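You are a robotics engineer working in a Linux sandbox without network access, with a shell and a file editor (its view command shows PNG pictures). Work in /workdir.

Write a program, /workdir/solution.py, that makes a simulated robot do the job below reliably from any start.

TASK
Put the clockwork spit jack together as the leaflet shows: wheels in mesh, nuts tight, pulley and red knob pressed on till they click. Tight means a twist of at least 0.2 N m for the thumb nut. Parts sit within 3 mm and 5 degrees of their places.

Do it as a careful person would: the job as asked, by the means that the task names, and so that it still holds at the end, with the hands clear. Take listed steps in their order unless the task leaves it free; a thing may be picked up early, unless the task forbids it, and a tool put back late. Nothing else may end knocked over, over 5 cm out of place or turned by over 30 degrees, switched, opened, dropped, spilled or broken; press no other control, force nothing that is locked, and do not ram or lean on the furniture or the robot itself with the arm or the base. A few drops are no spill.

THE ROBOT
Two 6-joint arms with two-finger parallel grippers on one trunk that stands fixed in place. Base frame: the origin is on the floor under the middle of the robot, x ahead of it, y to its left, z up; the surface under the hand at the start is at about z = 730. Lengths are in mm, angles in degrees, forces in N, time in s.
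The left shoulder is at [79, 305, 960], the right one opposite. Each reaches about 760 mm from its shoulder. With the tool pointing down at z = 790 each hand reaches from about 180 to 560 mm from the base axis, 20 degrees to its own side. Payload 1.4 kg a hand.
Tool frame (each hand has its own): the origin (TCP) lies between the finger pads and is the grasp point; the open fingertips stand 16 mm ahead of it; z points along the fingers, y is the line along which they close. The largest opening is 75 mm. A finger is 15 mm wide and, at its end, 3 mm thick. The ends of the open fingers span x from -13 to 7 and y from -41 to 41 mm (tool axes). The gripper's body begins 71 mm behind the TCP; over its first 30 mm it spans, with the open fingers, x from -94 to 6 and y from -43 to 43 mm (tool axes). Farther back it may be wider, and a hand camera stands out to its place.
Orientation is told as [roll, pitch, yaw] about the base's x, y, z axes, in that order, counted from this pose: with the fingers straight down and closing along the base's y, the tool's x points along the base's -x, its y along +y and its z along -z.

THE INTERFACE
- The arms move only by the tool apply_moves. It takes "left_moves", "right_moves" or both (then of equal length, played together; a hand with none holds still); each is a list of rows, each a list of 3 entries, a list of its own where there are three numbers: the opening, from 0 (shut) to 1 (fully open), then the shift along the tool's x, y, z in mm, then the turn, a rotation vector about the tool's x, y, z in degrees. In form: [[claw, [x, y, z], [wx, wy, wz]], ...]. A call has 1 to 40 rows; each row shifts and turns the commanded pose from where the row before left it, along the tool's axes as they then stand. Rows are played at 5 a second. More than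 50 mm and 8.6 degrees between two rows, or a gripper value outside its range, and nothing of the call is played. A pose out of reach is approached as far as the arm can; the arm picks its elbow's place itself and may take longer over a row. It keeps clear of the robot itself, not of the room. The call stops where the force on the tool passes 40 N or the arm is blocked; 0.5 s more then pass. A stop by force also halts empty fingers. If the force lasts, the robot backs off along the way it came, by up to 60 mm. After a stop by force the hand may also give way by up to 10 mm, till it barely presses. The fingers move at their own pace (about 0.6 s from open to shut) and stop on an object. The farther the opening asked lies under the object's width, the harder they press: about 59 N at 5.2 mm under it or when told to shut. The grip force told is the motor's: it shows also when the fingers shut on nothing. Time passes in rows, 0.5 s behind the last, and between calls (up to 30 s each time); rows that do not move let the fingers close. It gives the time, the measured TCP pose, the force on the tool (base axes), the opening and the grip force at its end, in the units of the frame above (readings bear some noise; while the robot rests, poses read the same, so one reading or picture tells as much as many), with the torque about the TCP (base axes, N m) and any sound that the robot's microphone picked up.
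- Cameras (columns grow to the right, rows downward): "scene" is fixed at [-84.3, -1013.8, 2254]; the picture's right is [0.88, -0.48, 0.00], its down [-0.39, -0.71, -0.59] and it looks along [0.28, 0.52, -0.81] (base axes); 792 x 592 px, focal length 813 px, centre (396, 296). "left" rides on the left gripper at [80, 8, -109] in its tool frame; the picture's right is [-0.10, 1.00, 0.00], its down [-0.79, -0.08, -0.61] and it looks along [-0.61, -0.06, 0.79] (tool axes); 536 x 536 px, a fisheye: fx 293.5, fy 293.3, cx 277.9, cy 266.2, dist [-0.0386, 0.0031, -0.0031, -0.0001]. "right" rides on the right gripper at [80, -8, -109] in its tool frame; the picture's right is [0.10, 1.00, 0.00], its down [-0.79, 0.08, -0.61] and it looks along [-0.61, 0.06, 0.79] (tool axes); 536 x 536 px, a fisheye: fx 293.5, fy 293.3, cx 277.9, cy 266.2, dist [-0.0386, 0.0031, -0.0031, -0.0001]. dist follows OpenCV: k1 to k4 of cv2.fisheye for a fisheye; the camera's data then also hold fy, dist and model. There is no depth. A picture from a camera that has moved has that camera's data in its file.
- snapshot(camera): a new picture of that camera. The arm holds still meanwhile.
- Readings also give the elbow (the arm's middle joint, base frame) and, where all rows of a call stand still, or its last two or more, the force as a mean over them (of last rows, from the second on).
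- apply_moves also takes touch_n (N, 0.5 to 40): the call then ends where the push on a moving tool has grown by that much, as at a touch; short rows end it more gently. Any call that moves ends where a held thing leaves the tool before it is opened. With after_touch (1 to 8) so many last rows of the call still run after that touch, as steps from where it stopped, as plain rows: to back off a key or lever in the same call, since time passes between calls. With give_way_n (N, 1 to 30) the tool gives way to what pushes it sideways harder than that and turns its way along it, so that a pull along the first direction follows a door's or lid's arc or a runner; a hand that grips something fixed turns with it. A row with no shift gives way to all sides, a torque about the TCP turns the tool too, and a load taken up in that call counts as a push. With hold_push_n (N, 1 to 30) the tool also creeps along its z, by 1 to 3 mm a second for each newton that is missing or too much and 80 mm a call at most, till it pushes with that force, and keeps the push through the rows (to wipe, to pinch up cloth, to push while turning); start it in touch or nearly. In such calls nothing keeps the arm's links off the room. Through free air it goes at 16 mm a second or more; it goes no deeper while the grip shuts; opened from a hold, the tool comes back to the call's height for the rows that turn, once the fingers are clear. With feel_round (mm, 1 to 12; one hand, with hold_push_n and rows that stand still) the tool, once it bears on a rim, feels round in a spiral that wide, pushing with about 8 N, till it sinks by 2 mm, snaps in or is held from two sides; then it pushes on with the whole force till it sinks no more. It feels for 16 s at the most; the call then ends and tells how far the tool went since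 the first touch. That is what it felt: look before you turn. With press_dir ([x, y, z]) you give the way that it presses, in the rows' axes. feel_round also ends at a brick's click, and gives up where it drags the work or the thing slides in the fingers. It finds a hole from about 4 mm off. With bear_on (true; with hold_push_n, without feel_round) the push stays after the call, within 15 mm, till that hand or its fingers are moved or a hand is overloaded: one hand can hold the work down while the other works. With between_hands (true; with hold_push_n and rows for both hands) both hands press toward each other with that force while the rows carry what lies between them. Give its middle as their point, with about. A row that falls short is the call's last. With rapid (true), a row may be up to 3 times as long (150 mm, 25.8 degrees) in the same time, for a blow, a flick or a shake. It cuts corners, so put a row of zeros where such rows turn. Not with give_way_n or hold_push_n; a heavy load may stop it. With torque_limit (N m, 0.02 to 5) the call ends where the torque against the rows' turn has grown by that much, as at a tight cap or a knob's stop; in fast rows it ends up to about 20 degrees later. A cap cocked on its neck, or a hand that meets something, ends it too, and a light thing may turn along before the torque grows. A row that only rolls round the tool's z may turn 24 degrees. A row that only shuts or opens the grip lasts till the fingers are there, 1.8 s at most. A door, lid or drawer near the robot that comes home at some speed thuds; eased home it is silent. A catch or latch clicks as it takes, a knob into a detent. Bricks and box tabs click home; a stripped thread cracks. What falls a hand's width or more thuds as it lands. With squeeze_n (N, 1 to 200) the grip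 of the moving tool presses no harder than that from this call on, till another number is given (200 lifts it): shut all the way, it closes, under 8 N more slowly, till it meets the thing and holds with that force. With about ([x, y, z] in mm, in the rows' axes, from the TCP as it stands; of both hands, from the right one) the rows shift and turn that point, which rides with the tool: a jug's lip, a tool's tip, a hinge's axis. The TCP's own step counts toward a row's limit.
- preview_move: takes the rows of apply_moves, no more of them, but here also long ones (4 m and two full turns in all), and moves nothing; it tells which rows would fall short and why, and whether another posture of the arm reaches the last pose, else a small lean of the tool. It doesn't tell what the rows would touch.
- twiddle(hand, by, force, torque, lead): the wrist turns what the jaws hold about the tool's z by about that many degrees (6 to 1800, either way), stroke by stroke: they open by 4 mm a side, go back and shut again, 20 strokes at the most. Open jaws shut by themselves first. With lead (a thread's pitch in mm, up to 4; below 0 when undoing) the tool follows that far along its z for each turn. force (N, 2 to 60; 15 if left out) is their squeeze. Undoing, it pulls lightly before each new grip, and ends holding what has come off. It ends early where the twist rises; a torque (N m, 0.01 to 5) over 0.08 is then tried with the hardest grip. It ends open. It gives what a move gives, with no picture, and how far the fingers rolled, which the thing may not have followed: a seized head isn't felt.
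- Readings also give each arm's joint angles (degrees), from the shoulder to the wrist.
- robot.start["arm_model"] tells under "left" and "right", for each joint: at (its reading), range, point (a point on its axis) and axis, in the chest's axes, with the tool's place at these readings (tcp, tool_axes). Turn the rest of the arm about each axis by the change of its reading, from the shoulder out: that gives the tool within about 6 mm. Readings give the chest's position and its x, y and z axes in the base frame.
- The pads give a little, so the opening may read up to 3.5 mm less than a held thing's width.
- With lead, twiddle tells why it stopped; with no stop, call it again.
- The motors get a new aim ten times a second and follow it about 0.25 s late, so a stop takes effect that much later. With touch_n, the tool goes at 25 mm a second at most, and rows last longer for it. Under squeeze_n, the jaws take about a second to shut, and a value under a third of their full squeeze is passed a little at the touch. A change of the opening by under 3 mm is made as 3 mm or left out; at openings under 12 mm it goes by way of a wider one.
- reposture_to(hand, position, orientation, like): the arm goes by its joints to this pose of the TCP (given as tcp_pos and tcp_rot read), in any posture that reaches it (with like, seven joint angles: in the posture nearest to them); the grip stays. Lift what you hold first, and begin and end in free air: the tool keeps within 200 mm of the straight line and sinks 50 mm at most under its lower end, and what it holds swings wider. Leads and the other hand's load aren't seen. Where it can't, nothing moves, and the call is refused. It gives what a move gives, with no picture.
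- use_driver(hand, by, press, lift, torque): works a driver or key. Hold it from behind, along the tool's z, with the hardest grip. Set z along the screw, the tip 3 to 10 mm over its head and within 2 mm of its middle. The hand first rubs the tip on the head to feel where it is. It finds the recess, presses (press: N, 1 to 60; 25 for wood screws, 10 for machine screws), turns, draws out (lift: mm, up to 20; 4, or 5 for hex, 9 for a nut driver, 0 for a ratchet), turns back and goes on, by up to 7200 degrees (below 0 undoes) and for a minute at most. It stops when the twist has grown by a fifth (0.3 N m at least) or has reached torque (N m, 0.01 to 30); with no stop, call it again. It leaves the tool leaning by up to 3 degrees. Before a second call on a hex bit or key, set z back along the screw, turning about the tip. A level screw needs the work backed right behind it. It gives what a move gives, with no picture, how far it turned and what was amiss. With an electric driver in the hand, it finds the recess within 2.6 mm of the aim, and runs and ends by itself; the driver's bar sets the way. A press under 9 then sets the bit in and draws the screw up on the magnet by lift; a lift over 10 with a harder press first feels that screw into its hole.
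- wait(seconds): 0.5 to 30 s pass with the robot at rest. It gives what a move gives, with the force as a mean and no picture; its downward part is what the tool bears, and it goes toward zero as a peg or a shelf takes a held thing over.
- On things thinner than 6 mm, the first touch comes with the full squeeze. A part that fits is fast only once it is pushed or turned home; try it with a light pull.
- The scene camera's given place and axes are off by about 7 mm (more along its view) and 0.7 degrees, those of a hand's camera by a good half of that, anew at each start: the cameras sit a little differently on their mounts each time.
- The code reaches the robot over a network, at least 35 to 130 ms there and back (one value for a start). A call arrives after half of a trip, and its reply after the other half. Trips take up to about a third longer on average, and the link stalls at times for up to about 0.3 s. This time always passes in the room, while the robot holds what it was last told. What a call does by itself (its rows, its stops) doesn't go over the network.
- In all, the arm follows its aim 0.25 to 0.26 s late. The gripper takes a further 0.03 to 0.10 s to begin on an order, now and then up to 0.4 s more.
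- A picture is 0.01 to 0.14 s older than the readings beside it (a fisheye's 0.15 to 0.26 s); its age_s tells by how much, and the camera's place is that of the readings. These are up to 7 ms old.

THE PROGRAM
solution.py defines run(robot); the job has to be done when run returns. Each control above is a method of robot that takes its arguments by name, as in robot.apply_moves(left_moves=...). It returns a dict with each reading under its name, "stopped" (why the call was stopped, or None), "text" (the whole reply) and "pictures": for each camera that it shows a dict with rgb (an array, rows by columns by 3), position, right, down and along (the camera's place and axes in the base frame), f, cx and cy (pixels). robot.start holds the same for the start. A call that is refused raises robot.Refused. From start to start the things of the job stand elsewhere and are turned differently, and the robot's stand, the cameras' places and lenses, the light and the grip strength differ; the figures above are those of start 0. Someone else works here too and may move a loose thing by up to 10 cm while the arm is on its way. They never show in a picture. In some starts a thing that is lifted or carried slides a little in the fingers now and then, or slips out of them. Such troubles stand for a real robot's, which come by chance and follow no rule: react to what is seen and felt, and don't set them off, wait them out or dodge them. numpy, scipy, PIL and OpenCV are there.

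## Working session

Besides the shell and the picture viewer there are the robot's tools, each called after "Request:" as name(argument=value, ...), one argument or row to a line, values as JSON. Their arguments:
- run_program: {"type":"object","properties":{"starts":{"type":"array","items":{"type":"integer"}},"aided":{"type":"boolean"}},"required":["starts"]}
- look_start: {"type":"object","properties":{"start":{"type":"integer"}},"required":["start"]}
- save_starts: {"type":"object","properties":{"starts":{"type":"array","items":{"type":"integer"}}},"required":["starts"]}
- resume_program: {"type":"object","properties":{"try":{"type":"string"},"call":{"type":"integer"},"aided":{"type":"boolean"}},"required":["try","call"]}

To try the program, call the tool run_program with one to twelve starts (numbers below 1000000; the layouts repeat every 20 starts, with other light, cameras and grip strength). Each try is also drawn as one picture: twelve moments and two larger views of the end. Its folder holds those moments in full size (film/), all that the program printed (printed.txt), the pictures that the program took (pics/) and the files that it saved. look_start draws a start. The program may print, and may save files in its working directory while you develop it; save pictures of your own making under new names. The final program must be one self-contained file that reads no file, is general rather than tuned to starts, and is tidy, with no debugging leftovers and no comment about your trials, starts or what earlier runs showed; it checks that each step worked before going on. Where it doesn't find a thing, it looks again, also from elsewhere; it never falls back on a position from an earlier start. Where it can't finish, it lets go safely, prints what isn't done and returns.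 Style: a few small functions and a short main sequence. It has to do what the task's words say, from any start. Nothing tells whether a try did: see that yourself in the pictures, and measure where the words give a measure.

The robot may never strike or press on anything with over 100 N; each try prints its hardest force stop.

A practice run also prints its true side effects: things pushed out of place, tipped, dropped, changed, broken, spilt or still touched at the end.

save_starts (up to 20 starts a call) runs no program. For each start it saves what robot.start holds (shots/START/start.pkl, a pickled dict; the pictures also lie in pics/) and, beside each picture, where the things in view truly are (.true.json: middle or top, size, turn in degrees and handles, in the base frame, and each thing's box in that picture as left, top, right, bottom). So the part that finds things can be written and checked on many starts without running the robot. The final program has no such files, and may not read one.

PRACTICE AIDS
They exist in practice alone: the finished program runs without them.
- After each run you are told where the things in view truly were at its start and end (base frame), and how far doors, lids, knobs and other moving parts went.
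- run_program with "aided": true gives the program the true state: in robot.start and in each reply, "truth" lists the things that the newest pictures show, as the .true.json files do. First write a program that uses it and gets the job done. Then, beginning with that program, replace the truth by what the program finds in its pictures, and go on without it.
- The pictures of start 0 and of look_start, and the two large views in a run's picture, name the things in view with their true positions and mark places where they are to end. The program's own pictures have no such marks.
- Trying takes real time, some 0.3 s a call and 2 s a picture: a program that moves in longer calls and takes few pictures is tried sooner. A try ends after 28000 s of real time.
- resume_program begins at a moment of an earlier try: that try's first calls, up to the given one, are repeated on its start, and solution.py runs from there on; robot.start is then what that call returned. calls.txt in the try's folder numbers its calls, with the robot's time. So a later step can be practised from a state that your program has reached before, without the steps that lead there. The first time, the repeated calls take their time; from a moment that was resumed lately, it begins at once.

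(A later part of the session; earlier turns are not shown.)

```bash
cd /workdir && cat src/05* src/10* src/20* src/25* src/27*
```

```text
from collections import namedtuple
from contextlib import suppress
from functools import cache, cached_property, lru_cache
from itertools import product

import cv2
import numpy as np
from numpy.lib.stride_tricks import sliding_window_view
from scipy.spatial.transform import Rotation

LENS_CIRCLE = 300
BRASS, STEEL, BLACK, BLUE, COPPER, BRONZE, BEECH, RED, MAT, WOOD, FINGER, PEG = range(12)
# ---------------------------------------------------------------- geometry

UP = np.array([0.0, 0.0, 1.0])


def unit(v):
    return v / np.maximum(np.linalg.norm(v, axis=-1, keepdims=True), 1e-12)


def turn(axis, degrees=1.0):
    """Rotation matrix for the rotation vector axis * degrees."""
    return cv2.Rodrigues(np.radians(np.asarray(axis, float) * degrees))[0]


def turn_of(R):
    """Rotation vector of a matrix, in degrees."""
    return Rotation.from_matrix(R[:3, :3]).as_rotvec(degrees=True)


def pose(p=(0, 0, 0), R=None):
    T = np.eye(4)
    T[:3, 3] = p
    if R is not None:
        T[:3, :3] = R
    return T


def inverse(T):
    return pose(-T[:3, :3].T @ T[:3, 3], T[:3, :3].T)


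def carry(T, points):
    return np.asarray(points, float) @ T[:3, :3].T + T[:3, 3]


def nudged(T, step, about=None):
    """T shifted by step[:3] (mm) and turned by step[3:] (degrees) about a point, all in outer axes."""
    about = T[:3, 3] if about is None else about
    R = turn(step[3:])
    return pose(about + step[:3] + R @ (T[:3, 3] - about), R @ T[:3, :3])


def gap(A, B):
    """The step that takes pose B to pose A."""
    return np.r_[A[:3, 3] - B[:3, 3], turn_of(A[:3, :3] @ B[:3, :3].T)]


def swing(a, b):
    """The least rotation that takes direction a to direction b."""
    axis = np.cross(a, b)
    angle = np.degrees(np.arctan2(np.linalg.norm(axis), a @ b))
    return turn(unit(axis if np.linalg.norm(axis) > 1e-9 else np.cross(a, [0.6, 0.8, 0.0])), angle)


def angle_between(a, b):
    return np.degrees(np.arccos(np.clip(unit(a) @ unit(b), -1, 1)))


def heading(v):
    return np.degrees(np.arctan2(v[1], v[0]))


def wrap(angle, period=360.0):
    return (angle + period / 2) % period - period / 2


def spin(axis, degrees, vectors):
    """Each vector turned about one unit axis by its own angle."""
    angle, vectors = np.radians(degrees)[..., None], np.asarray(vectors, float)
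    along = (vectors @ axis)[..., None] * axis
    return along + (vectors - along) * np.cos(angle) + np.cross(axis, vectors) * np.sin(angle)


def spun(axis, a, b):
    """The angles about a unit axis that take the vectors a toward the vectors b."""
    return np.degrees(np.arctan2(np.cross(a, b) @ axis, (a * b).sum(-1) - (a @ axis) * (b @ axis)))


def raised(T, height):
    return pose([0, 0, height]) @ T


def level(T, height):
    return pose([*T[:2, 3], height], turn(UP, heading(T[:3, 0])))


def upright(T, within):
    return angle_between(T[:3, 2], UP) < within


def lever(offset):
    """Takes a step about one point to the same step about a point that lies off it by offset."""
    A = np.eye(6)
    A[:3, 3:] = np.radians(np.cross(np.eye(3), offset)).T
    return A


def carry_all(poses, points):
    return points @ poses[:, :3, :3].transpose(0, 2, 1) + poses[:, None, :3, 3]
# ---------------------------------------------------------------- shapes of things

Piece = namedtuple("Piece", "edges sharp solids patches")    # an edge: its ends and the normals of both its faces


class Shape:
    """A rigid thing: edges that a camera may see, convex solids that hide what lies behind them, and a skin."""

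    def __init__(self, *pieces):
        self.edges, self.sharp = np.concatenate([p.edges for p in pieces]), np.concatenate([p.sharp for p in pieces])
        self.patches, solids = [q for p in pieces for q in p.patches], [s for p in pieces for s in p.solids]
        self.planes = np.concatenate([planes for planes, _ in solids])
        self.first = np.cumsum([0] + [len(planes) for planes, _ in solids[:-1]])
        self.stuff = np.array([stuff for _, stuff in solids])
        self.corners = self.edges[:, 0]
        self.middle = (self.corners.min(0) + self.corners.max(0)) / 2
        self.radius = np.linalg.norm(self.corners - self.middle, axis=1).max()

    def placed(self, T):
        """The thing as a piece of a larger one."""
        edges = self.edges @ T[:3, :3].T + np.outer([1, 1, 0, 0], T[:3, 3])
        solids = zip(np.split(self.planes * [1, 1, 1, -1] @ inverse(T) * [1, 1, 1, -1], self.first[1:]), self.stuff)
        return Piece(edges, self.sharp, list(solids), carry(T, self.patches))

    def distance(self, points):
        """About how far points in the thing's own axes lie outside it."""
        heights = self.planes[:, :3].astype(np.float32) @ points.T.astype(np.float32) - self.planes[:, 3:].astype(np.float32)
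        return np.maximum.reduceat(heights, self.first).min(0)

    @cache
    def skin(self, spacing):
        """Points all over the surface, about so far apart."""
        def between(a, b):
            return np.linspace(a, b, int(np.linalg.norm(b - a, axis=-1).max() / spacing) + 2)

        points = np.concatenate([self.corners, *[between(*between(*patch).transpose(1, 0, 2)).reshape(-1, 3) for patch in self.patches]])
        return points[np.unique(np.round(points / spacing) @ [1, 2e3, 4e6], return_index=True)[1]].astype(np.float32)

    def outline(self, T, eye, spacing):
        """Points and directions along the edges that face the eye, about one to each spacing."""
        a, b, n1, n2 = self.edges.transpose(1, 0, 2)
        look = carry(inverse(T), eye) - a
        one, two = (look * n1).sum(1) > 0, (look * n2).sum(1) > 0
        shown = (one != two) | (self.sharp & one)
        a, step = a[shown], (b - a)[shown]
        ends = np.cumsum(np.linalg.norm(np.cross(step, unit(look[shown])), axis=1))
        at = np.arange(spacing / 2, ends[-1], spacing)
        i = np.searchsorted(ends, at)
        share = 1 - (ends[i] - at) / np.diff(np.r_[0, ends])[i]
        return carry(T, a[i] + step[i] * share[:, None]), unit(step[i]) @ T[:3, :3].T

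    def cast(self, T, eye, rays):
        """How far each ray from the eye goes till it meets the thing (inf if never), and the stuff it meets."""
        eye, rays = carry(inverse(T), eye), rays @ T[:3, :3]
        depth, stuff = np.full(len(rays), np.inf), np.full(len(rays), -1)
        near = np.linalg.norm(np.cross(rays, self.middle - eye), axis=1) < self.radius
        if near.any():
            rate = (self.planes[:, :3] @ rays[near].T).astype(np.float32) + np.float32(1e-9)
            reach = (self.planes[:, 3] - self.planes[:, :3] @ eye).astype(np.float32)[:, None] / rate
            enter = np.maximum.reduceat(np.where(rate < 0, reach, 0), self.first)
            leave = np.minimum.reduceat(np.where(rate > 0, reach, np.inf), self.first)
            enter[enter >= leave] = np.inf
            depth[near] = enter.min(0)
            stuff[near] = np.where(np.isfinite(depth[near]), self.stuff[enter.argmin(0)], -1)
        return depth, stuff


def stack(rings, stuff, solid=True):
    """A piece whose skin runs through rings of points, from below to above, each counter-clockwise."""
    rings = np.asarray(rings, float)
    beside = np.roll(rings, -1, 1)
    sides = unit(np.cross(beside[1:] - rings[:-1], rings[1:] - beside[:-1]))
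    lids = [unit(np.cross(r, np.roll(r, -1, 0)).sum(0)) for r in rings]
    faces = np.concatenate([[np.tile(-lids[0], (rings.shape[1], 1))], sides, [np.tile(lids[-1], (rings.shape[1], 1))]])
    edges = np.concatenate([np.stack([rings, beside, faces[:-1], faces[1:]], 2).reshape(-1, 4, 3),
                            np.stack([rings[:-1], rings[1:], np.roll(sides, 1, 1), sides], 2).reshape(-1, 4, 3)])
    solids = []
    for k in range(len(sides) if solid else 0):
        if (rings[k + 1].mean(0) - rings[k].mean(0)) @ lids[k] > 0.05:
            normals = np.vstack([sides[k], -lids[k], lids[k + 1]])
            solids.append((np.c_[normals, (rings[k:k + 2].reshape(-1, 3) @ normals.T).max(0)], stuff))
    closed = np.concatenate([0 * rings[:1] + rings[0].mean(0), rings, 0 * rings[:1] + rings[-1].mean(0)])
    pairs = np.stack([closed, np.roll(closed, -1, 1)], 2)
    return Piece(edges, (edges[:, 2] * edges[:, 3]).sum(1) < 0.6, solids, np.stack([pairs[:-1], pairs[1:]], 2).reshape(-1, 2, 2, 3))


def lathe(profile, stuff, at=(0, 0), T=np.eye(4), sides=20, solid=True):
    """A round piece about an upright axis; the profile lists radius, height, radius, height and so on."""
    angles = (np.arange(sides) + 0.5) * 2 * np.pi / sides
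    ring = np.c_[np.cos(angles), np.sin(angles), 0 * angles] / np.cos(np.pi / sides) ** 0.7
    return stack([carry(T, ring * r + [*at, z]) for r, z in np.reshape(profile, (-1, 2))], stuff, solid)


def slab(polygon, low, high, stuff, T=np.eye(4)):
    return stack([carry(T, [[x, y, z] for x, y in polygon]) for z in (low, high)], stuff)


def block(x0, x1, y0, y1, low, high, stuff, T=np.eye(4)):
    return slab([(x0, y0), (x1, y0), (x1, y1), (x0, y1)], low, high, stuff, T)


def hole(radius, z, at=(0, 0), facing=1, sides=20):
    """The rim of a bore in a face that looks up (facing 1) or down (-1)."""
    edges = lathe([radius, z, radius, z + 1], 0, at, sides=sides).edges[:sides]
    edges[:, 2:] = facing * UP
    return Piece(edges, np.ones(sides, bool), [], [])


def rounded(piece):
    """A piece whose creases don't show."""
    return piece._replace(sharp=piece.sharp & False)


def unseen(piece):
    """A piece that takes up room, but whose edges are too ragged to look for."""
    return rounded(piece)._replace(edges=piece.edges * [[1], [1], [0], [0]])


def ring(major, minor, T, stuff):
    """A ring about T's z axis."""
    section = [[major + minor * np.cos(a), 0, -minor * np.sin(a)] for a in np.arange(8) * np.pi / 4]
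    return rounded(stack([carry(T @ pose(R=turn(UP, angle)), section) for angle in range(0, 361, 24)], stuff))
TABLE_TOP, MAT_TOP = 730.0, 742.0
TABLE_HALF = np.array([355, 590])    # how far the table goes from the mat's middle
PLATE = 13.0    # height of the frame's plate top over its feet
STUDS = [(-88.0, 40.0), (-88.0, -40.0), (90.0, 0.0)]
ARBOR, PINS = (-52.9, 0.0), [(-12.8, 9.0), (18.3, -6.9), (46.9, 5.0)]

FRAME = Shape(rounded(block(-107.1, 107.3, -57.4, 57.2, 7.6, 12.4, BLACK)), block(-25.3, 49.6, -51.8, -38.3, 12.4, 12.7, BRASS),
              *[lathe([2.7, 12.4, 2.7, 84.5, 1.3, 86.2], STEEL, at, sides=12) for at in STUDS],
              *[lathe([3, 12.4, 3, 57.7, 1.6, 60.1], STEEL, at, sides=12) for at in PINS],
              lathe([4, 12.4, 4, 74.5], STEEL, ARBOR, sides=12), block(ARBOR[0] - 3, ARBOR[0] + 3, -3, 3, 74.5, 94.4, STEEL))
PEGS = [(-97.7, -267.1, 6), (-97.7, -208.5, 6), (-97.7, -151, 6), (-29.4, -321.6, 9.5), (-96.7, 159.7, 7), (-96.7, 217.7, 7), (-96.7, 279.9, 13),
        (-96.7, 335.4, 13), (-96.7, 390.5, 13), (-34.5, 418.6, 13), (-29.4, 354.7, 13), (-24.4, 272.2, 13), (-4.4, 180, 13)]
BLOCKS = (40.6, -324.3, 12)    # where the bridge lies on its two blocks
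MAT_SHAPE = Shape(rounded(block(-124.2, 124.2, -440, 440, -10, -0.2, MAT)), *[unseen(block(12, 70, y - 6, y + 6, 0, 12, PEG)) for y in (-393, -236)],
                  *[rounded(lathe([2.5, 0, 2.5, height - 1, 1.5, height], PEG, (x, y), sides=8)) for x, y, height in PEGS])
LEAFLET = Shape(stack([[[x, y, z] for x, y in [(front, -500), (300, -500), (300, 500), (front, 500)]] for front, z in ((160, 0), (250, 300))], MAT))
UNSEEN = Shape(block(250, 700, -700, 700, TABLE_TOP, 840, MAT))    # the room that things may take before they are found
PLATFORM = Shape(block(140, 164, -440, 440, 800, 895, BLACK))    # the front of the robot's own
DECK = PLATE + 56 + 4.9    # height of the bridge's top
PAWL_PIN, BELL_POST = (-80.1, -8.1), (44.5, 0.0)
ON_EDGE = turn([1, 0, 0], 90)


def wheel(inner, root, tip, low, high):
    return [lathe([root, low, root, high], BRASS, sides=28), hole(inner, high), unseen(lathe([tip, low + 1, tip, high - 1], BRASS, solid=False))]


def saw(tip, root, height):
    outline = [radius * turn(UP, 30 * k + lead)[:, 0] for k in range(12) for radius, lead in ((root, -1), (tip, 0))]
    return stack([np.add(outline, z * UP) for z in (0, height)], BLUE, solid=False)


BARREL = Shape(lathe([26.3, 0, 26.3, 18], BLACK, sides=28), lathe([29.4, 18, 29.4, 23.5], BRASS, sides=28), lathe([8, 23.5, 8, 55], STEEL),
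               hole(4, 55), unseen(lathe([34, 19, 34, 23], BRASS, solid=False)))
LARGE_WHEEL = Shape(lathe([6.3, 0, 6.3, 27], STEEL), unseen(lathe([10.5, 18, 10.5, 24], STEEL)), *wheel(19, 23.3, 28, 27, 31),
                    lathe([7.8, 31, 7.8, 55], BRASS), lathe([4.9, 55, 4.9, 69, 3.6, 71], STEEL))
SMALL_WHEEL = Shape(lathe([6.3, 0, 6.3, 34], STEEL), unseen(lathe([10.5, 26, 10.5, 32], STEEL)), *wheel(15, 19.3, 24, 34, 38),
                    lathe([7.8, 38, 7.8, 55], BRASS))
FLY = Shape(lathe([6.2, 0, 6.2, 43], STEEL), unseen(lathe([10.5, 33, 10.5, 40], STEEL)), lathe([6.2, 43, 6.2, 55], BRASS),
            block(6.2, 21.2, -0.9, 0.9, 43, 55, COPPER), block(-21.2, -6.2, -0.9, 0.9, 43, 55, COPPER))
PILLAR = Shape(lathe([7.9, 0, 7.9, 5, 6.3, 7, 6.3, 14, 7.6, 28, 6.3, 42, 6.3, 49, 7.9, 51, 7.9, 56], STEEL), hole(3.3, 56), hole(3.3, 0, facing=-1))
BRIDGE = Shape(block(-102, -72.1, -51.8, 51.8, 0, 4.9, BRASS), block(-72.1, 104.3, -18.4, 18.9, 0, 4.9, BRASS),
               *[hole(3.5, 4.9, at) for at in STUDS], hole(4.5, 4.9, ARBOR), hole(5.9, 4.9, PINS[0]),
               lathe([2.5, 4.9, 2.5, 16.5, 1.3, 18], STEEL, PAWL_PIN, sides=12), lathe([4.8, 4.9, 4.8, 26.2], STEEL, BELL_POST, sides=12),
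               lathe([2.9, 26.2, 2.9, 43.5, 1.5, 45.2], STEEL, BELL_POST, sides=12))
NUT = Shape(lathe([6, 0, 6, 4], BRASS), lathe([12.6, 4, 12.6, 15], BRASS), hole(3, 15), hole(3, 0, facing=-1))
RATCHET = Shape(saw(15.8, 13.2, 9), unseen(lathe([13, 0, 13, 9], BLUE)), hole(3.7, 9, sides=4), hole(3.7, 0, facing=-1, sides=4))
PAWL = Shape(lathe([6, 0, 6, 9], STEEL), slab([(4, -4), (22.3, -1.5), (22.3, 1.5), (4, 4)], 0, 9, STEEL), hole(2.9, 9), hole(2.9, 0, facing=-1))
KEY = Shape(lathe([6.2, 0, 6.2, 20, 4, 24], BLACK), *[ring(9, 2.3, pose([x, 0, 31.2], ON_EDGE), BLACK) for x in (-11.1, 11.1)])
PULLEY = Shape(lathe([15.1, 0, 15.1, 1.2, 10.5, 6.5, 15.1, 11.8, 15.1, 13], BEECH, sides=24), hole(5, 0, facing=-1))
BELL = Shape(lathe([24.7, 0, 24.2, 5, 22.7, 10, 19, 15, 12.5, 18.5, 7.9, 19.6], BRONZE, sides=28), lathe([7.9, 19.6, 7.9, 30.4], BRONZE), hole(3.1, 30.4))
KNOB = Shape(lathe([6.6, 0, 6.6, 12, 4.4, 14.8, 1.8, 15.7], RED), hole(3, 0, facing=-1))

# A finger from root to tip: height along the tool's z, far and near side (x), inner and outer face (y).
FINGER_RINGS = [(-63.7, -75, 8.5, 5.0, 23.6), (-51.2, -54.5, 9.2, 1.8, 21.7), (-12.6, -26, 8.0, 0.4, 6.7), (9, -8, 7.5, 0, 3.3),
                (16, -2.8, 6.8, 0, 2.5)]
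PALM = Shape(block(-100, 12, -66, 66, -130, -61, FINGER))
WRIST = Shape(block(-96, 9, -62, 62, -105, -61, FINGER), lathe([45, -260, 45, -105], FINGER, (-44, 0), sides=8),
              block(0, 70, -20, 20, -150, -115, FINGER), block(62, 106, -28, 28, -140, -95, FINGER))


@cache
def fingers(opening, margin=0.0):
    """Both fingers in the tool's axes, thicker by a margin on all sides."""
    return Shape(*[stack([[[x, side * (opening / 2 + y), z + margin * (z > 0)]
                           for x, y in [(far - margin, inner - margin), (near + margin, inner - margin),
                                        (near + margin, outer + margin), (far - margin, outer + margin)][::side]]
                          for z, far, near, inner, outer in FINGER_RINGS], FINGER) for side in (1, -1)])
# ---------------------------------------------------------------- the parts, and how they can be held

Grasp = namedtuple("Grasp", "T width flaw")    # the tool's pose in the part's axes, the width held, and what speaks against it
Hold = namedtuple("Hold", "low high width floor azimuths at flaw", defaults=(0, [0], (0, 0), 0))    # an upright band that the pads may take
PAD_POINTS = np.array([[2.0, 0, 13.5], [2, 0, 11], [0, 0, 7], [-1, 0, 2]])
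FINGERS_DOWN = np.diag([-1.0, 1.0, -1.0])
ROUND = range(0, 360, 10)


def leaning(azimuth, pitch):
    """The tool's axes with the fingers pointing so far off straight down, toward the azimuth."""
    return turn(UP, azimuth) @ turn([0, 1, 0], -pitch) @ FINGERS_DOWN


class Kind:
    """A sort of part. Spins are the turns about its axis that change nothing, and flip is such a turn end for end."""

    def __init__(self, name, shape, weight, holds, spins=ROUND, flip=None, lean=0):
        self.name, self.shape, self.weight, self.holds, self.flip = name, shape, weight, holds, flip
        self.lean = lean    # degrees off upright from which it still drops on its foot
        self.spins = np.array([pose(R=turn(UP, angle)) for angle in spins])
        self.twins = self.spins if flip is None else np.concatenate([self.spins, flip @ self.spins])

    def nearest(self, T, like):
        """T at the spin and flip that come nearest to another pose."""
        T = T if self.flip is None or T[:3, 2] @ like[:3, 2] > 0 else T @ self.flip
        M = inverse(T) @ like
        angle, period = np.degrees(np.arctan2(M[1, 0] - M[0, 1], M[0, 0] + M[1, 1])), 360 / len(self.spins)
        return T @ pose(R=turn(UP, angle if len(self.spins) == len(ROUND) else round(angle / period) * period))

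    def apart(self, A, B):
        """How far two poses lie apart, in millimetres and degrees."""
        A = self.nearest(A, B)
        return np.linalg.norm(carry(A, self.shape.middle) - carry(B, self.shape.middle)), np.linalg.norm(gap(A, B)[3:])

    @cached_property
    def grasps(self):
        found, tip = [], fingers(0).corners[fingers(0).corners[:, 2] > 0]
        skin = self.shape.skin(2.5 if self.weight < 3 else 5.0)
        for (rank, hold), pitch, pad in product(enumerate(self.holds), range(-140, 141, 10) if self.weight < 3 else range(-20, 61, 10), PAD_POINTS):
            R, middle = leaning(0, pitch), (hold.low + hold.high) / 2
            clear = max(middle, hold.floor + 2 - ((tip - pad) @ R[2]).min())    # a height at which the fingertips keep off the floor
            for height in {clear, middle} if abs(pitch) > 40 and clear > middle + 2 else {clear}:
                line = pad + np.outer(np.arange(hold.low, hold.high, 0.5) - height, R[2])
                contact = 0.5 * (fingers(0).distance(line + [0, 1, 0]) < 0).sum()
                for azimuth in hold.azimuths if contact >= 4 else []:
                    T = pose([*hold.at, height], leaning(azimuth, pitch)) @ pose(-pad)
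                    points = carry(inverse(T), skin)
                    if fingers(round(hold.width) + 5).distance(points).min() > 1 and WRIST.distance(points).min() > 5:
                        found.append(Grasp(T, hold.width, hold.flaw + 0.3 * rank + 6 / contact + pad[2] / 20 + 1.5 * (pad[2] > 12)))
        return found


OVER = turn([1, 0, 0], 180)
frame = Kind("frame", FRAME, 12.3, [Hold(28, 58, 6, 22, ROUND[::2], PINS[0])], [0])
barrel = Kind("spring barrel", BARREL, 2.0, [Hold(34, 55, 16, 26)], lean=15)
large_wheel = Kind("large wheel", LARGE_WHEEL, 1.0, [Hold(37, 55, 15.6, 33), Hold(55, 69, 9.8, 55)])
small_wheel = Kind("small wheel", SMALL_WHEEL, 0.7, [Hold(38, 55, 15.6, 39), Hold(8, 24, 12.6)])
fly = Kind("fly", FLY, 0.5, [Hold(43, 55, 12.4, 43.5, (0, 180)), Hold(43, 55, 42.4, 0, (90, 270)), Hold(8, 30, 12.4, 0, ROUND[::2])], (0, 180))
pillar = Kind("pillar", PILLAR, 0.5, [Hold(28, 56, 15.6), Hold(49, 56, 15.8), Hold(22, 34, 15.2)], flip=pose([0, 0, 56], OVER))
bridge = Kind("bridge", BRIDGE, 3.0, [Hold(0, 4.9, 37.3, -12, (0, 180), (-22, 0.2)), Hold(4.9, 26.2, 9.6, 5, ROUND[::2], BELL_POST, 3)], [0])
nut = Kind("thumb nut", NUT, 0.4, [Hold(4, 15, 25.2, 1)], lean=15)
ratchet = Kind("ratchet", RATCHET, 0.3, [Hold(0, 9, 31.6, 0, (0, 30, 60))], range(0, 360, 90), lean=30)
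pawl = Kind("pawl", PAWL, 0.1, [Hold(0, 9, 12, 0, (0, 180, 20, 200, -20, 160, 40, 220)), Hold(0, 9, 28.3, 0, (90, 270), (8.1, 0), 2)], [0], lean=15)
key = Kind("key", KEY, 0.3, [Hold(25, 38, 4.6, 25, (0, 180)), Hold(0, 20, 12.4, 0, (0, 90, 180, 270)), Hold(26, 36, 44.8, 0, (90, 270))], (0, 180))
pulley = Kind("pulley", PULLEY, 0.1, [Hold(0, 13, 30.2)], lean=30)
bell = Kind("bell", BELL, 0.8, [Hold(19.6, 30.4, 15.8, 19.5), Hold(0, 8, 49)], lean=30)
knob = Kind("red knob", KNOB, 0.05, [Hold(0, 12, 13.2)], lean=15)

# A part's place in the frame's axes. Lead is how far it goes down from its peg's tip, sink how much of that it goes unforced,
# and catch how far off the tip it still slips over it.
Seat = namedtuple("Seat", "kind at height lead sink catch yaws", defaults=[7, 1.7, (0,)])
SEATS = [Seat(barrel, ARBOR, PLATE, 81.5), Seat(large_wheel, PINS[0], PLATE, 46), Seat(small_wheel, PINS[1], PLATE, 46),
         Seat(fly, PINS[2], PLATE, 46, yaws=range(0, 180, 15)), *[Seat(pillar, at, PLATE, 72.2) for at in STUDS],
         Seat(bridge, (0, 0), DECK - 4.9, 25), *[Seat(nut, at, DECK, 11.3, 5) for at in STUDS],
         Seat(ratchet, ARBOR, DECK, 21, catch=1.0), Seat(pawl, PAWL_PIN, DECK, 13, yaws=(-25,)), Seat(key, ARBOR, DECK + 9, 12, catch=0.8),
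         Seat(pulley, PINS[0], DECK + 1.5, 8.5, 6.5), Seat(bell, BELL_POST, DECK + 4, 19), Seat(knob, BELL_POST, DECK + 34, 5.8, 4.5)]
```

```bash
cd /workdir && cat src/30* src/40* src/50*
```

```text
# ---------------------------------------------------------------- pictures

class View:
    """A picture with the pose T of its camera; masks are the things that ride with the camera."""

    def __init__(self, picture, T=None):
        self.rgb = picture["rgb"]
        self.focal = np.array([picture["f"], picture.get("fy", picture["f"])])
        self.centre = np.array([picture["cx"], picture["cy"]])
        self.dist = picture.get("dist")
        axes = np.array([picture["right"], picture["down"], picture["along"]]).T
        self.told = pose(picture["position"], Rotation.from_matrix(axes).as_matrix())
        self.T = self.told if T is None else T
        self.masks = []

    @property
    @lru_cache(14)
    def slopes(self):
        return slopes_of(self.rgb)

    def tints(self):
        """Redness, yellowness, brightness and grain at each pixel, all as logarithms."""
        red, green, blue = cv2.split(np.log(cv2.GaussianBlur(self.rgb.astype(np.float32), (0, 0), 0.8) + 8))
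        grain = cv2.GaussianBlur(np.log(np.sqrt(np.linalg.norm(self.slopes, axis=2)) + 1), (0, 0), 1.5)
        return np.dstack([red - green - 0.38 * (green - blue), green - blue, (red + green + blue) / 3, grain])

    @property
    def eye(self):
        return self.T[:3, 3]

    def stretch(self, angle):
        return np.polyval([*self.dist[::-1], 1], angle * angle)

    def project(self, points):
        v = (points - self.eye) @ self.T[:3, :3]
        if self.dist is None:
            return v[..., :2] / v[..., 2:] * self.focal + self.centre
        side = np.maximum(np.hypot(v[..., 0], v[..., 1]), 1e-9)
        angle = np.minimum(np.arctan2(side, v[..., 2]), 1.5)
        return v[..., :2] * (angle * self.stretch(angle) / side)[..., None] * self.focal + self.centre

    def rays(self, pixels):
        flat = (pixels - self.centre) / self.focal
        if self.dist is None:
            return unit(np.concatenate([flat, np.ones_like(flat[..., :1])], -1)) @ self.T[:3, :3].T
        angle = bent = np.maximum(np.linalg.norm(flat, axis=-1, keepdims=True), 1e-9)
        for _ in range(5):
            angle = bent / self.stretch(angle)
        return np.concatenate([flat * np.sin(angle) / bent, np.cos(angle)], -1) @ self.T[:3, :3].T

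    def inside(self, pixels, border=4):
        ok = ((pixels > border) & (pixels < np.array(self.rgb.shape[1::-1]) - border)).all(-1)
        return ok if self.dist is None else ok & (np.linalg.norm(pixels - self.centre, axis=-1) < LENS_CIRCLE - border)

    def sees(self, points, blockers=()):
        """Which points are in the picture and not behind one of the blockers, which are (shape, pose) pairs."""
        ok = self.inside(self.project(points))
        far = np.linalg.norm(points - self.eye, axis=1)
        rays = (points - self.eye) / far[:, None]
        for shape, T in [(s, self.T @ M) for s, M in self.masks] + list(blockers):
            ok[ok] = shape.cast(T, self.eye, rays[ok])[0] > far[ok] - 0.8
        return ok

    def trace(self, shape, T, blockers=(), spacing=3.0):
        """Points on the visible edges of a thing, their pixels, the normals there, and the pixels moved per mm."""
        size = np.linalg.norm(carry(T, shape.middle) - self.eye) / self.focal[0]
        points, along = shape.outline(T, self.eye, spacing * size)
        ok = self.sees(points, [(shape, T), *blockers])
        points, along = points[ok], along[ok]
        pixels = self.project(points)
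        rates = self.project(points + 0.01 * np.eye(3)[:, None]) * 100 - pixels * 100
        normals = unit(np.einsum("kni,nk->ni", rates, along))[:, ::-1] * [1, -1]
        return points, pixels, normals, np.einsum("kni,ni->nk", rates, normals)

    def edges_near(self, pixels, normals, reach):
        """Along each normal: the offsets in pixels of like-turned edges, and how clear they are (0 to 1)."""
        steps = np.arange(-reach - 1, reach + 2.0)
        slopes = sample(self.slopes, pixels[:, None] + normals[:, None] * steps[:, None])
        twice = np.c_[normals[:, 0] ** 2 - normals[:, 1] ** 2, 2 * normals[:, 0] * normals[:, 1]]
        across = np.sqrt(np.maximum(2 * np.einsum("nsi,ni->ns", slopes, twice) - np.linalg.norm(slopes, axis=2), 0))
        before, here, after = across[:, :-2], across[:, 1:-1], across[:, 2:]
        peak = (here > before) & (here >= after)
        shift = 0.5 * (before - after) / np.minimum(before + after - 2 * here, -1e-6)
        return steps[1:-1] + np.where(peak, shift, 0), np.where(peak, here ** 2 / (here ** 2 + 4.0 ** 2), 0)

    def pull(self, shape, T, blockers, blur, about=None):
        """Normal equations for the step that lays a thing's edges on the picture's, and how many found one."""
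        points, pixels, normals, rates = self.trace(shape, T, blockers)
        if len(points) < 4:
            return np.zeros((6, 6)), np.zeros(6), 0.0, 0
        offsets, clear = self.edges_near(pixels, normals, int(3 * blur + 1))
        odds = clear * np.exp(-0.5 * (offsets / blur) ** 2)
        weight = odds.sum(1) / (odds.sum(1) + 0.25)
        miss = (odds * offsets).sum(1) / (odds.sum(1) + 1e-9)
        J = np.c_[rates, np.radians(np.cross(points - (T[:3, 3] if about is None else about), rates))]
        scaled = J.T * weight / (2 * blur) ** 2
        return scaled @ J, scaled @ miss, odds.max(1).sum(), len(points)


def slopes_of(rgb):
    """Squared colour slope at each pixel, as a vector at twice the slope's angle."""
    soft = cv2.GaussianBlur(rgb.astype(np.float32), (0, 0), 0.6)
    gx, gy = (cv2.Scharr(soft, -1, *way, scale=1 / 32) for way in ((1, 0), (0, 1)))
    return np.dstack([(gx * gx - gy * gy).mean(2), 2 * (gx * gy).mean(2)])


def sample(image, pixels):
    return cv2.remap(image, pixels.astype(np.float32), None, cv2.INTER_LINEAR, borderMode=cv2.BORDER_REPLICATE)
# ---------------------------------------------------------------- the arms

JOINTS = [0, 1, 3, 4, 5, 6]
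FRICTION = np.array([0.35, 0.95, 0.45, 0.45, 0.4, 0.45])    # degrees that a joint trails its command
PLAY = np.array([0.2, 0.05, 0.0, 0.0, 0.06, 0.03])          # degrees that a link trails its motor
SAG = np.array([0.0, 0.055, 0.06, 0.35, 0.45, 0.0])         # degrees that a joint gives to each N m
STIFFNESS = np.radians([80, 80, 80, 10, 10, 10])            # N m for each degree that a joint is off its command
STRETCH = 16    # degrees that the elbow stays bent
TRUNK = nudged(np.eye(4), np.array([0, 0, 0, 0, -0.66, 0]), 960 * UP)    # the trunk leans back a little, which no reading tells


class Stuck(Exception):
    """A step that cannot be done as things stand."""


class Arm:
    """One arm, steered by true poses: fault holds its joint offsets and its camera's place on the mount."""

    def __init__(self, robot, side):
        self.robot, self.side = robot, side
        model, chest = robot.start["arm_model"][side], robot.start["chest position"]
        self.zero, self.limits = np.array(model["at"])[JOINTS], np.array(model["range"])[JOINTS]
        self.pivots, self.axes = carry(TRUNK, np.add(model["point"], chest))[JOINTS], unit(model["axis"] @ TRUNK[:3, :3].T)[JOINTS]
        self.tip = TRUNK @ pose(np.add(model["tcp"], chest), Rotation.from_matrix(np.transpose(model["tool_axes"])).as_matrix())
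        self.base = self.pivots[0]
        self.fault, self.slack, self.q, self.claw = np.zeros(12), np.zeros(6), self.zero, 1.0
        self.thing, self.held, self.push = None, None, 0.0    # what the hand holds, its pose in the tool's axes, and a push on it
        self.clicked = False
        self.note(robot.start)
        self.slack, self.lead, self.bias, self.aim = np.zeros(6), np.zeros(6), np.zeros(6), self.q
        self.picture = robot.start["pictures"][side]
        self.lens = inverse(self.chain(self.q)[0]) @ TRUNK @ View(self.picture).told

    @property
    def joints(self):
        return self.q + self.slack

    @property
    def part(self):
        """The pose of what the hand holds."""
        return self.tool() @ self.held

    @property
    def load(self):
        return self.thing and (self.thing.shape, self.held)

    def chain(self, q):
        """The tool's pose at these joint angles, with each joint's axis and a point on it."""
        R, shift, axes, pivots = np.eye(3), np.zeros(3), np.zeros((6, 3)), np.zeros((6, 3))
        for i, angle in enumerate(np.radians(q - self.zero)):
            axes[i], pivots[i] = R @ self.axes[i], R @ self.pivots[i] + shift
            R = R @ cv2.Rodrigues(self.axes[i] * angle)[0]
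            shift = pivots[i] - R @ self.pivots[i]
        return pose(shift, R) @ self.tip, axes, pivots

    def rates(self, q, point=None):
        """The tool's pose, and how a point riding with it shifts and turns for a degree of each joint."""
        T, axes, pivots = self.chain(q)
        return T, np.vstack([np.radians(np.cross(axes, (T[:3, 3] if point is None else point) - pivots)).T, axes.T])

    def bend(self, q, fault):
        """How much farther the joints truly stand than they read."""
        T, axes, pivots = self.chain(q)
        middles = np.vstack([pivots[:1], (pivots[1:-1] + pivots[2:]) / 2, [carry(T, [-40, 0, -90])]])
        weights = np.triu(np.tile([0, 1.4, 1.0, 0.45, 0.4, 0.7], (6, 1))) * 9.81e-3
        arms = weights @ middles - weights.sum(1)[:, None] * pivots
        return fault[:6] + SAG * (axes[:, 1] * arms[:, 0] - axes[:, 0] * arms[:, 1])

    def tool(self, q=None, fault=None):
        q = self.joints if q is None else q
        return self.chain(q + self.bend(q, self.fault if fault is None else fault))[0]

    def mount(self, fault=None):
        return nudged(self.lens, (self.fault if fault is None else fault)[6:])

    def joints_for(self, poses):
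        """The joint angles at which the chain ends in each of the poses."""
        (e1, n, _, _, e5, e6), (p1, p2, p3, p4, p5, p6) = self.axes, self.pivots
        wrist, M = p6 + e6 * ((p5 - p6) @ e6), poses @ inverse(self.tip)
        goal = M[:, :3, :3] @ wrist + M[:, :3, 3]
        yaw = spun(e1, wrist - p1, goal - p1)
        goal, ahead, aside = (spin(e1, -yaw, v) for v in (goal - p1, M[:, :3, :3] @ e6, M[:, :3, :3] @ e5))
        pitch = spun(n, e5, np.cross(n, ahead) * np.sign(np.cross(n, e6) @ e5))
        lean = spun(e5, e6, spin(n, -pitch, ahead))
        roll = spun(e6, e5, spin(e5, -lean, spin(n, -pitch, aside)))
        upper, fore, span = (v - (v @ n)[..., None] * n for v in (p3 - p2, p4 - p3, goal + p1 - p2 - spin(n, pitch, wrist - p4)))
        cosine = ((span ** 2).sum(1) - upper @ upper - fore @ fore) / (2 * np.linalg.norm(upper) * np.linalg.norm(fore))
        elbow = np.degrees(np.arccos(np.clip(cosine, -1, 1))) * np.sign(spun(n, upper, fore)) - spun(n, upper, fore)
        shoulder = spun(n, upper + spin(n, elbow, fore), span)
        return wrap(self.zero + np.c_[yaw, shoulder, elbow, pitch - shoulder - elbow, lean, roll])

    def ease(self, poses):
        """By how many degrees the joints keep off their limits at each of these true poses."""
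        q = self.joints_for(poses) - self.fault[:6] - SAG * [0, 5, 3, 1, 0, 0]
        return np.minimum(q - self.limits[:, 0] - [0, 0, STRETCH, 0, 0, 0], self.limits[:, 1] - q).min(1)

    def solve(self, T):
        """The readings at which the tool truly stands at T."""
        if self.ease(T[None])[0] < 0:
            raise Stuck("a pose is out of reach")
        q = self.joints_for(T[None])[0]
        here, J = self.rates(q)
        q = q + np.linalg.solve(J.T @ J + 0.01 * np.eye(6), J.T @ gap(T, here))
        return q - self.bend(q, self.fault)

    def note(self, reply):
        """Takes in the readings of a reply."""
        self.clicked |= "snap" in reply["text"] or "click" in reply["text"]
        read = TRUNK @ pose(reply[self.side + "_tcp_pos"],
                            Rotation.from_euler("xyz", reply[self.side + "_tcp_rot"], degrees=True).as_matrix() @ FINGERS_DOWN)
        rough = np.array(reply[self.side + "_joint angles"])[JOINTS]
        here, J = self.rates(rough)
        self.shift_to(rough + np.linalg.solve(J.T @ J + np.eye(6), J.T @ gap(read, here)))
        self.width = reply[self.side + "_gripper_width"]
        self.force, self.torque = (np.array(reply[self.side + name]) for name in ("_wrist_force", "_torque"))

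    def shift_to(self, q):
        self.slack = np.clip(self.slack - (q - self.q), -PLAY, PLAY)
        self.q = q

    def play(self, aims, claw=None, **options):
        """Commands these joint angles one after the other; gives why the arm stopped, if it did."""
        self.claw = self.claw if claw is None else claw
        rows, last = [], self.chain(self.aim)[0]
        for T in (self.chain(q)[0] for q in aims):
            step = gap(T, last)
            count = int(max(np.linalg.norm(step[:3]) / 48, np.linalg.norm(step[3:]) / 8.2)) + 1
            for _ in range(count):
                rows.append([self.claw, *((step.reshape(2, 3) / count) @ last[:3, :3]).tolist()])
                last = nudged(last, step / count)
        for first in range(0, len(rows), 40):
            reply = self.robot.apply_moves(**{self.side + "_moves": rows[first:first + 40]}, **options)
            self.note(reply)
            if reply["stopped"]:
                break
        self.aim = self.q if reply["stopped"] else aims[-1]
        if self.thing and self.width < 1.2:
            raise Stuck(f"the {self.thing.kind.name} has slipped out of the fingers")
        return reply["stopped"]

    def effort(self, q):
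        """How far the command has to lie beyond the joints for the hand to bear its load and push it down."""
        if not self.thing:
            return 0
        T, axes, pivots = self.chain(q)
        middle, foot = carry(T @ self.held, [self.thing.shape.middle, np.zeros(3)])
        return np.cross(axes, self.thing.kind.weight * (middle - pivots) - self.push * (foot - pivots))[:, 2] / 1000 / STIFFNESS

    def follow(self, path, claw=None, free=False, **options):
        """Leads the links along a path of joint angles, each command ahead by the joint's friction; in free air it learns from the miss."""
        here, lead, aims = self.joints, self.lead, []
        for q in path:
            way = np.clip((q - here) / 0.08, -1, 1)
            lead = lead * (1 - np.abs(way)) + way * (FRICTION + PLAY)
            aims.append(q + lead + self.bias + self.effort(q))
            here = q
        self.lead, stopped = lead, self.play(aims, claw, **options)
        if free and not stopped:
            self.bias = np.clip(self.bias + 0.4 * (here - self.joints), -3, 3)
        return stopped

    def line(self, T, step=30.0, start=None, about=np.zeros(3)):
        """Joint angles along the way to T on which a point of the tool goes straight."""
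        here, T = (X @ pose(about) for X in (self.tool() if start is None else start, T))
        way = gap(T, here)
        count = int(max(np.linalg.norm(way[:3]), 5 * np.linalg.norm(way[3:])) / step) + 1
        return [self.solve(nudged(here, way * k / count) @ pose(-about)) for k in range(1, count + 1)]

    def move(self, T, step=30.0, claw=None, **options):
        return self.follow(self.line(T, step), claw, **options)

    def settle(self, T, within=0.5, about=np.zeros(3), tries=4):
        """Repeats the command till a point of the tool rests near its place; gives what is still missing."""
        for k in range(tries + 1):
            miss = carry(T, about) - carry(self.tool(), about)
            if k == tries or np.linalg.norm(miss * [1, 1, 0.5]) < within:
                return miss
            self.follow([self.solve(T)] * 2, free=True)

    def relax(self):
        """Stops pushing on whatever the hand touches."""
        self.push, self.lead = 0.0, np.zeros(6)
        self.follow([self.joints])

    def grip(self, opening, **options):
        """Sets the fingers' opening (mm) with the arm at rest."""
        self.play([self.aim], float(np.clip(opening / 75, 0, 1)), **options)

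    def look(self):
        return self.own(View(self.robot.snapshot(camera=self.side)["pictures"][self.side]), self.joints, self.width)

    def imagine(self, T):
        """The view from a pose of the tool, to tell what it would show."""
        view = self.own(View(self.picture), self.joints, 75)
        view.T = T @ self.mount()
        return view

    def own(self, view, q, width):
        """Places a view that this arm took at the given readings."""
        view.arm, view.q, view.width, view.T = self, q, width, self.tool(q) @ self.mount()
        view.masks = [(shape, inverse(self.mount())) for shape in (PALM, fingers(round(width), 0.7))]
        return view
# ---------------------------------------------------------------- fitting

LOOSE = np.array([20, 20, 20, 10, 10, 10.0])


def fit(shape, T, views, spread=LOOSE, blurs=(4, 3, 2, 1.5, 1, 1, 0.7), blockers=(), start=None):
    """Lays a thing's edges on those in the views, from a guess that is good to spread (mm and degrees).

    Gives the pose, the share of its edges that were found, and the information on the pose."""
    guess, T = T, T if start is None else start
    trust = np.diag(1 / np.square(spread)) if np.ndim(spread) == 1 else spread
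    for blur in blurs:
        H, g, found, count = (sum(x) for x in zip(*[v.pull(shape, T, blockers, blur) for v in views]))
        T = nudged(T, np.linalg.solve(H + trust, g + trust @ gap(guess, T)))
    return T, found / max(count, 20), H


def trust_about(T, about, spread):
    """The information on a pose T whose doubts are given at another pose, in the axes of that one."""
    A = np.kron(np.eye(2), about[:3, :3].T) @ lever(about[:3, 3] - T[:3, 3])
    return A.T / np.square(spread) @ A


def top_view(view, low, high, z, size):
    """The picture as it lies on a level plane, with x along rows and y along columns; and the plane's points."""
    grid = np.stack(np.meshgrid(np.arange(low[0], high[0], size), np.arange(low[1], high[1], size), [z], indexing="ij"), -1)[:, :, 0]
    return sample(view.rgb, view.project(grid)), grid
```

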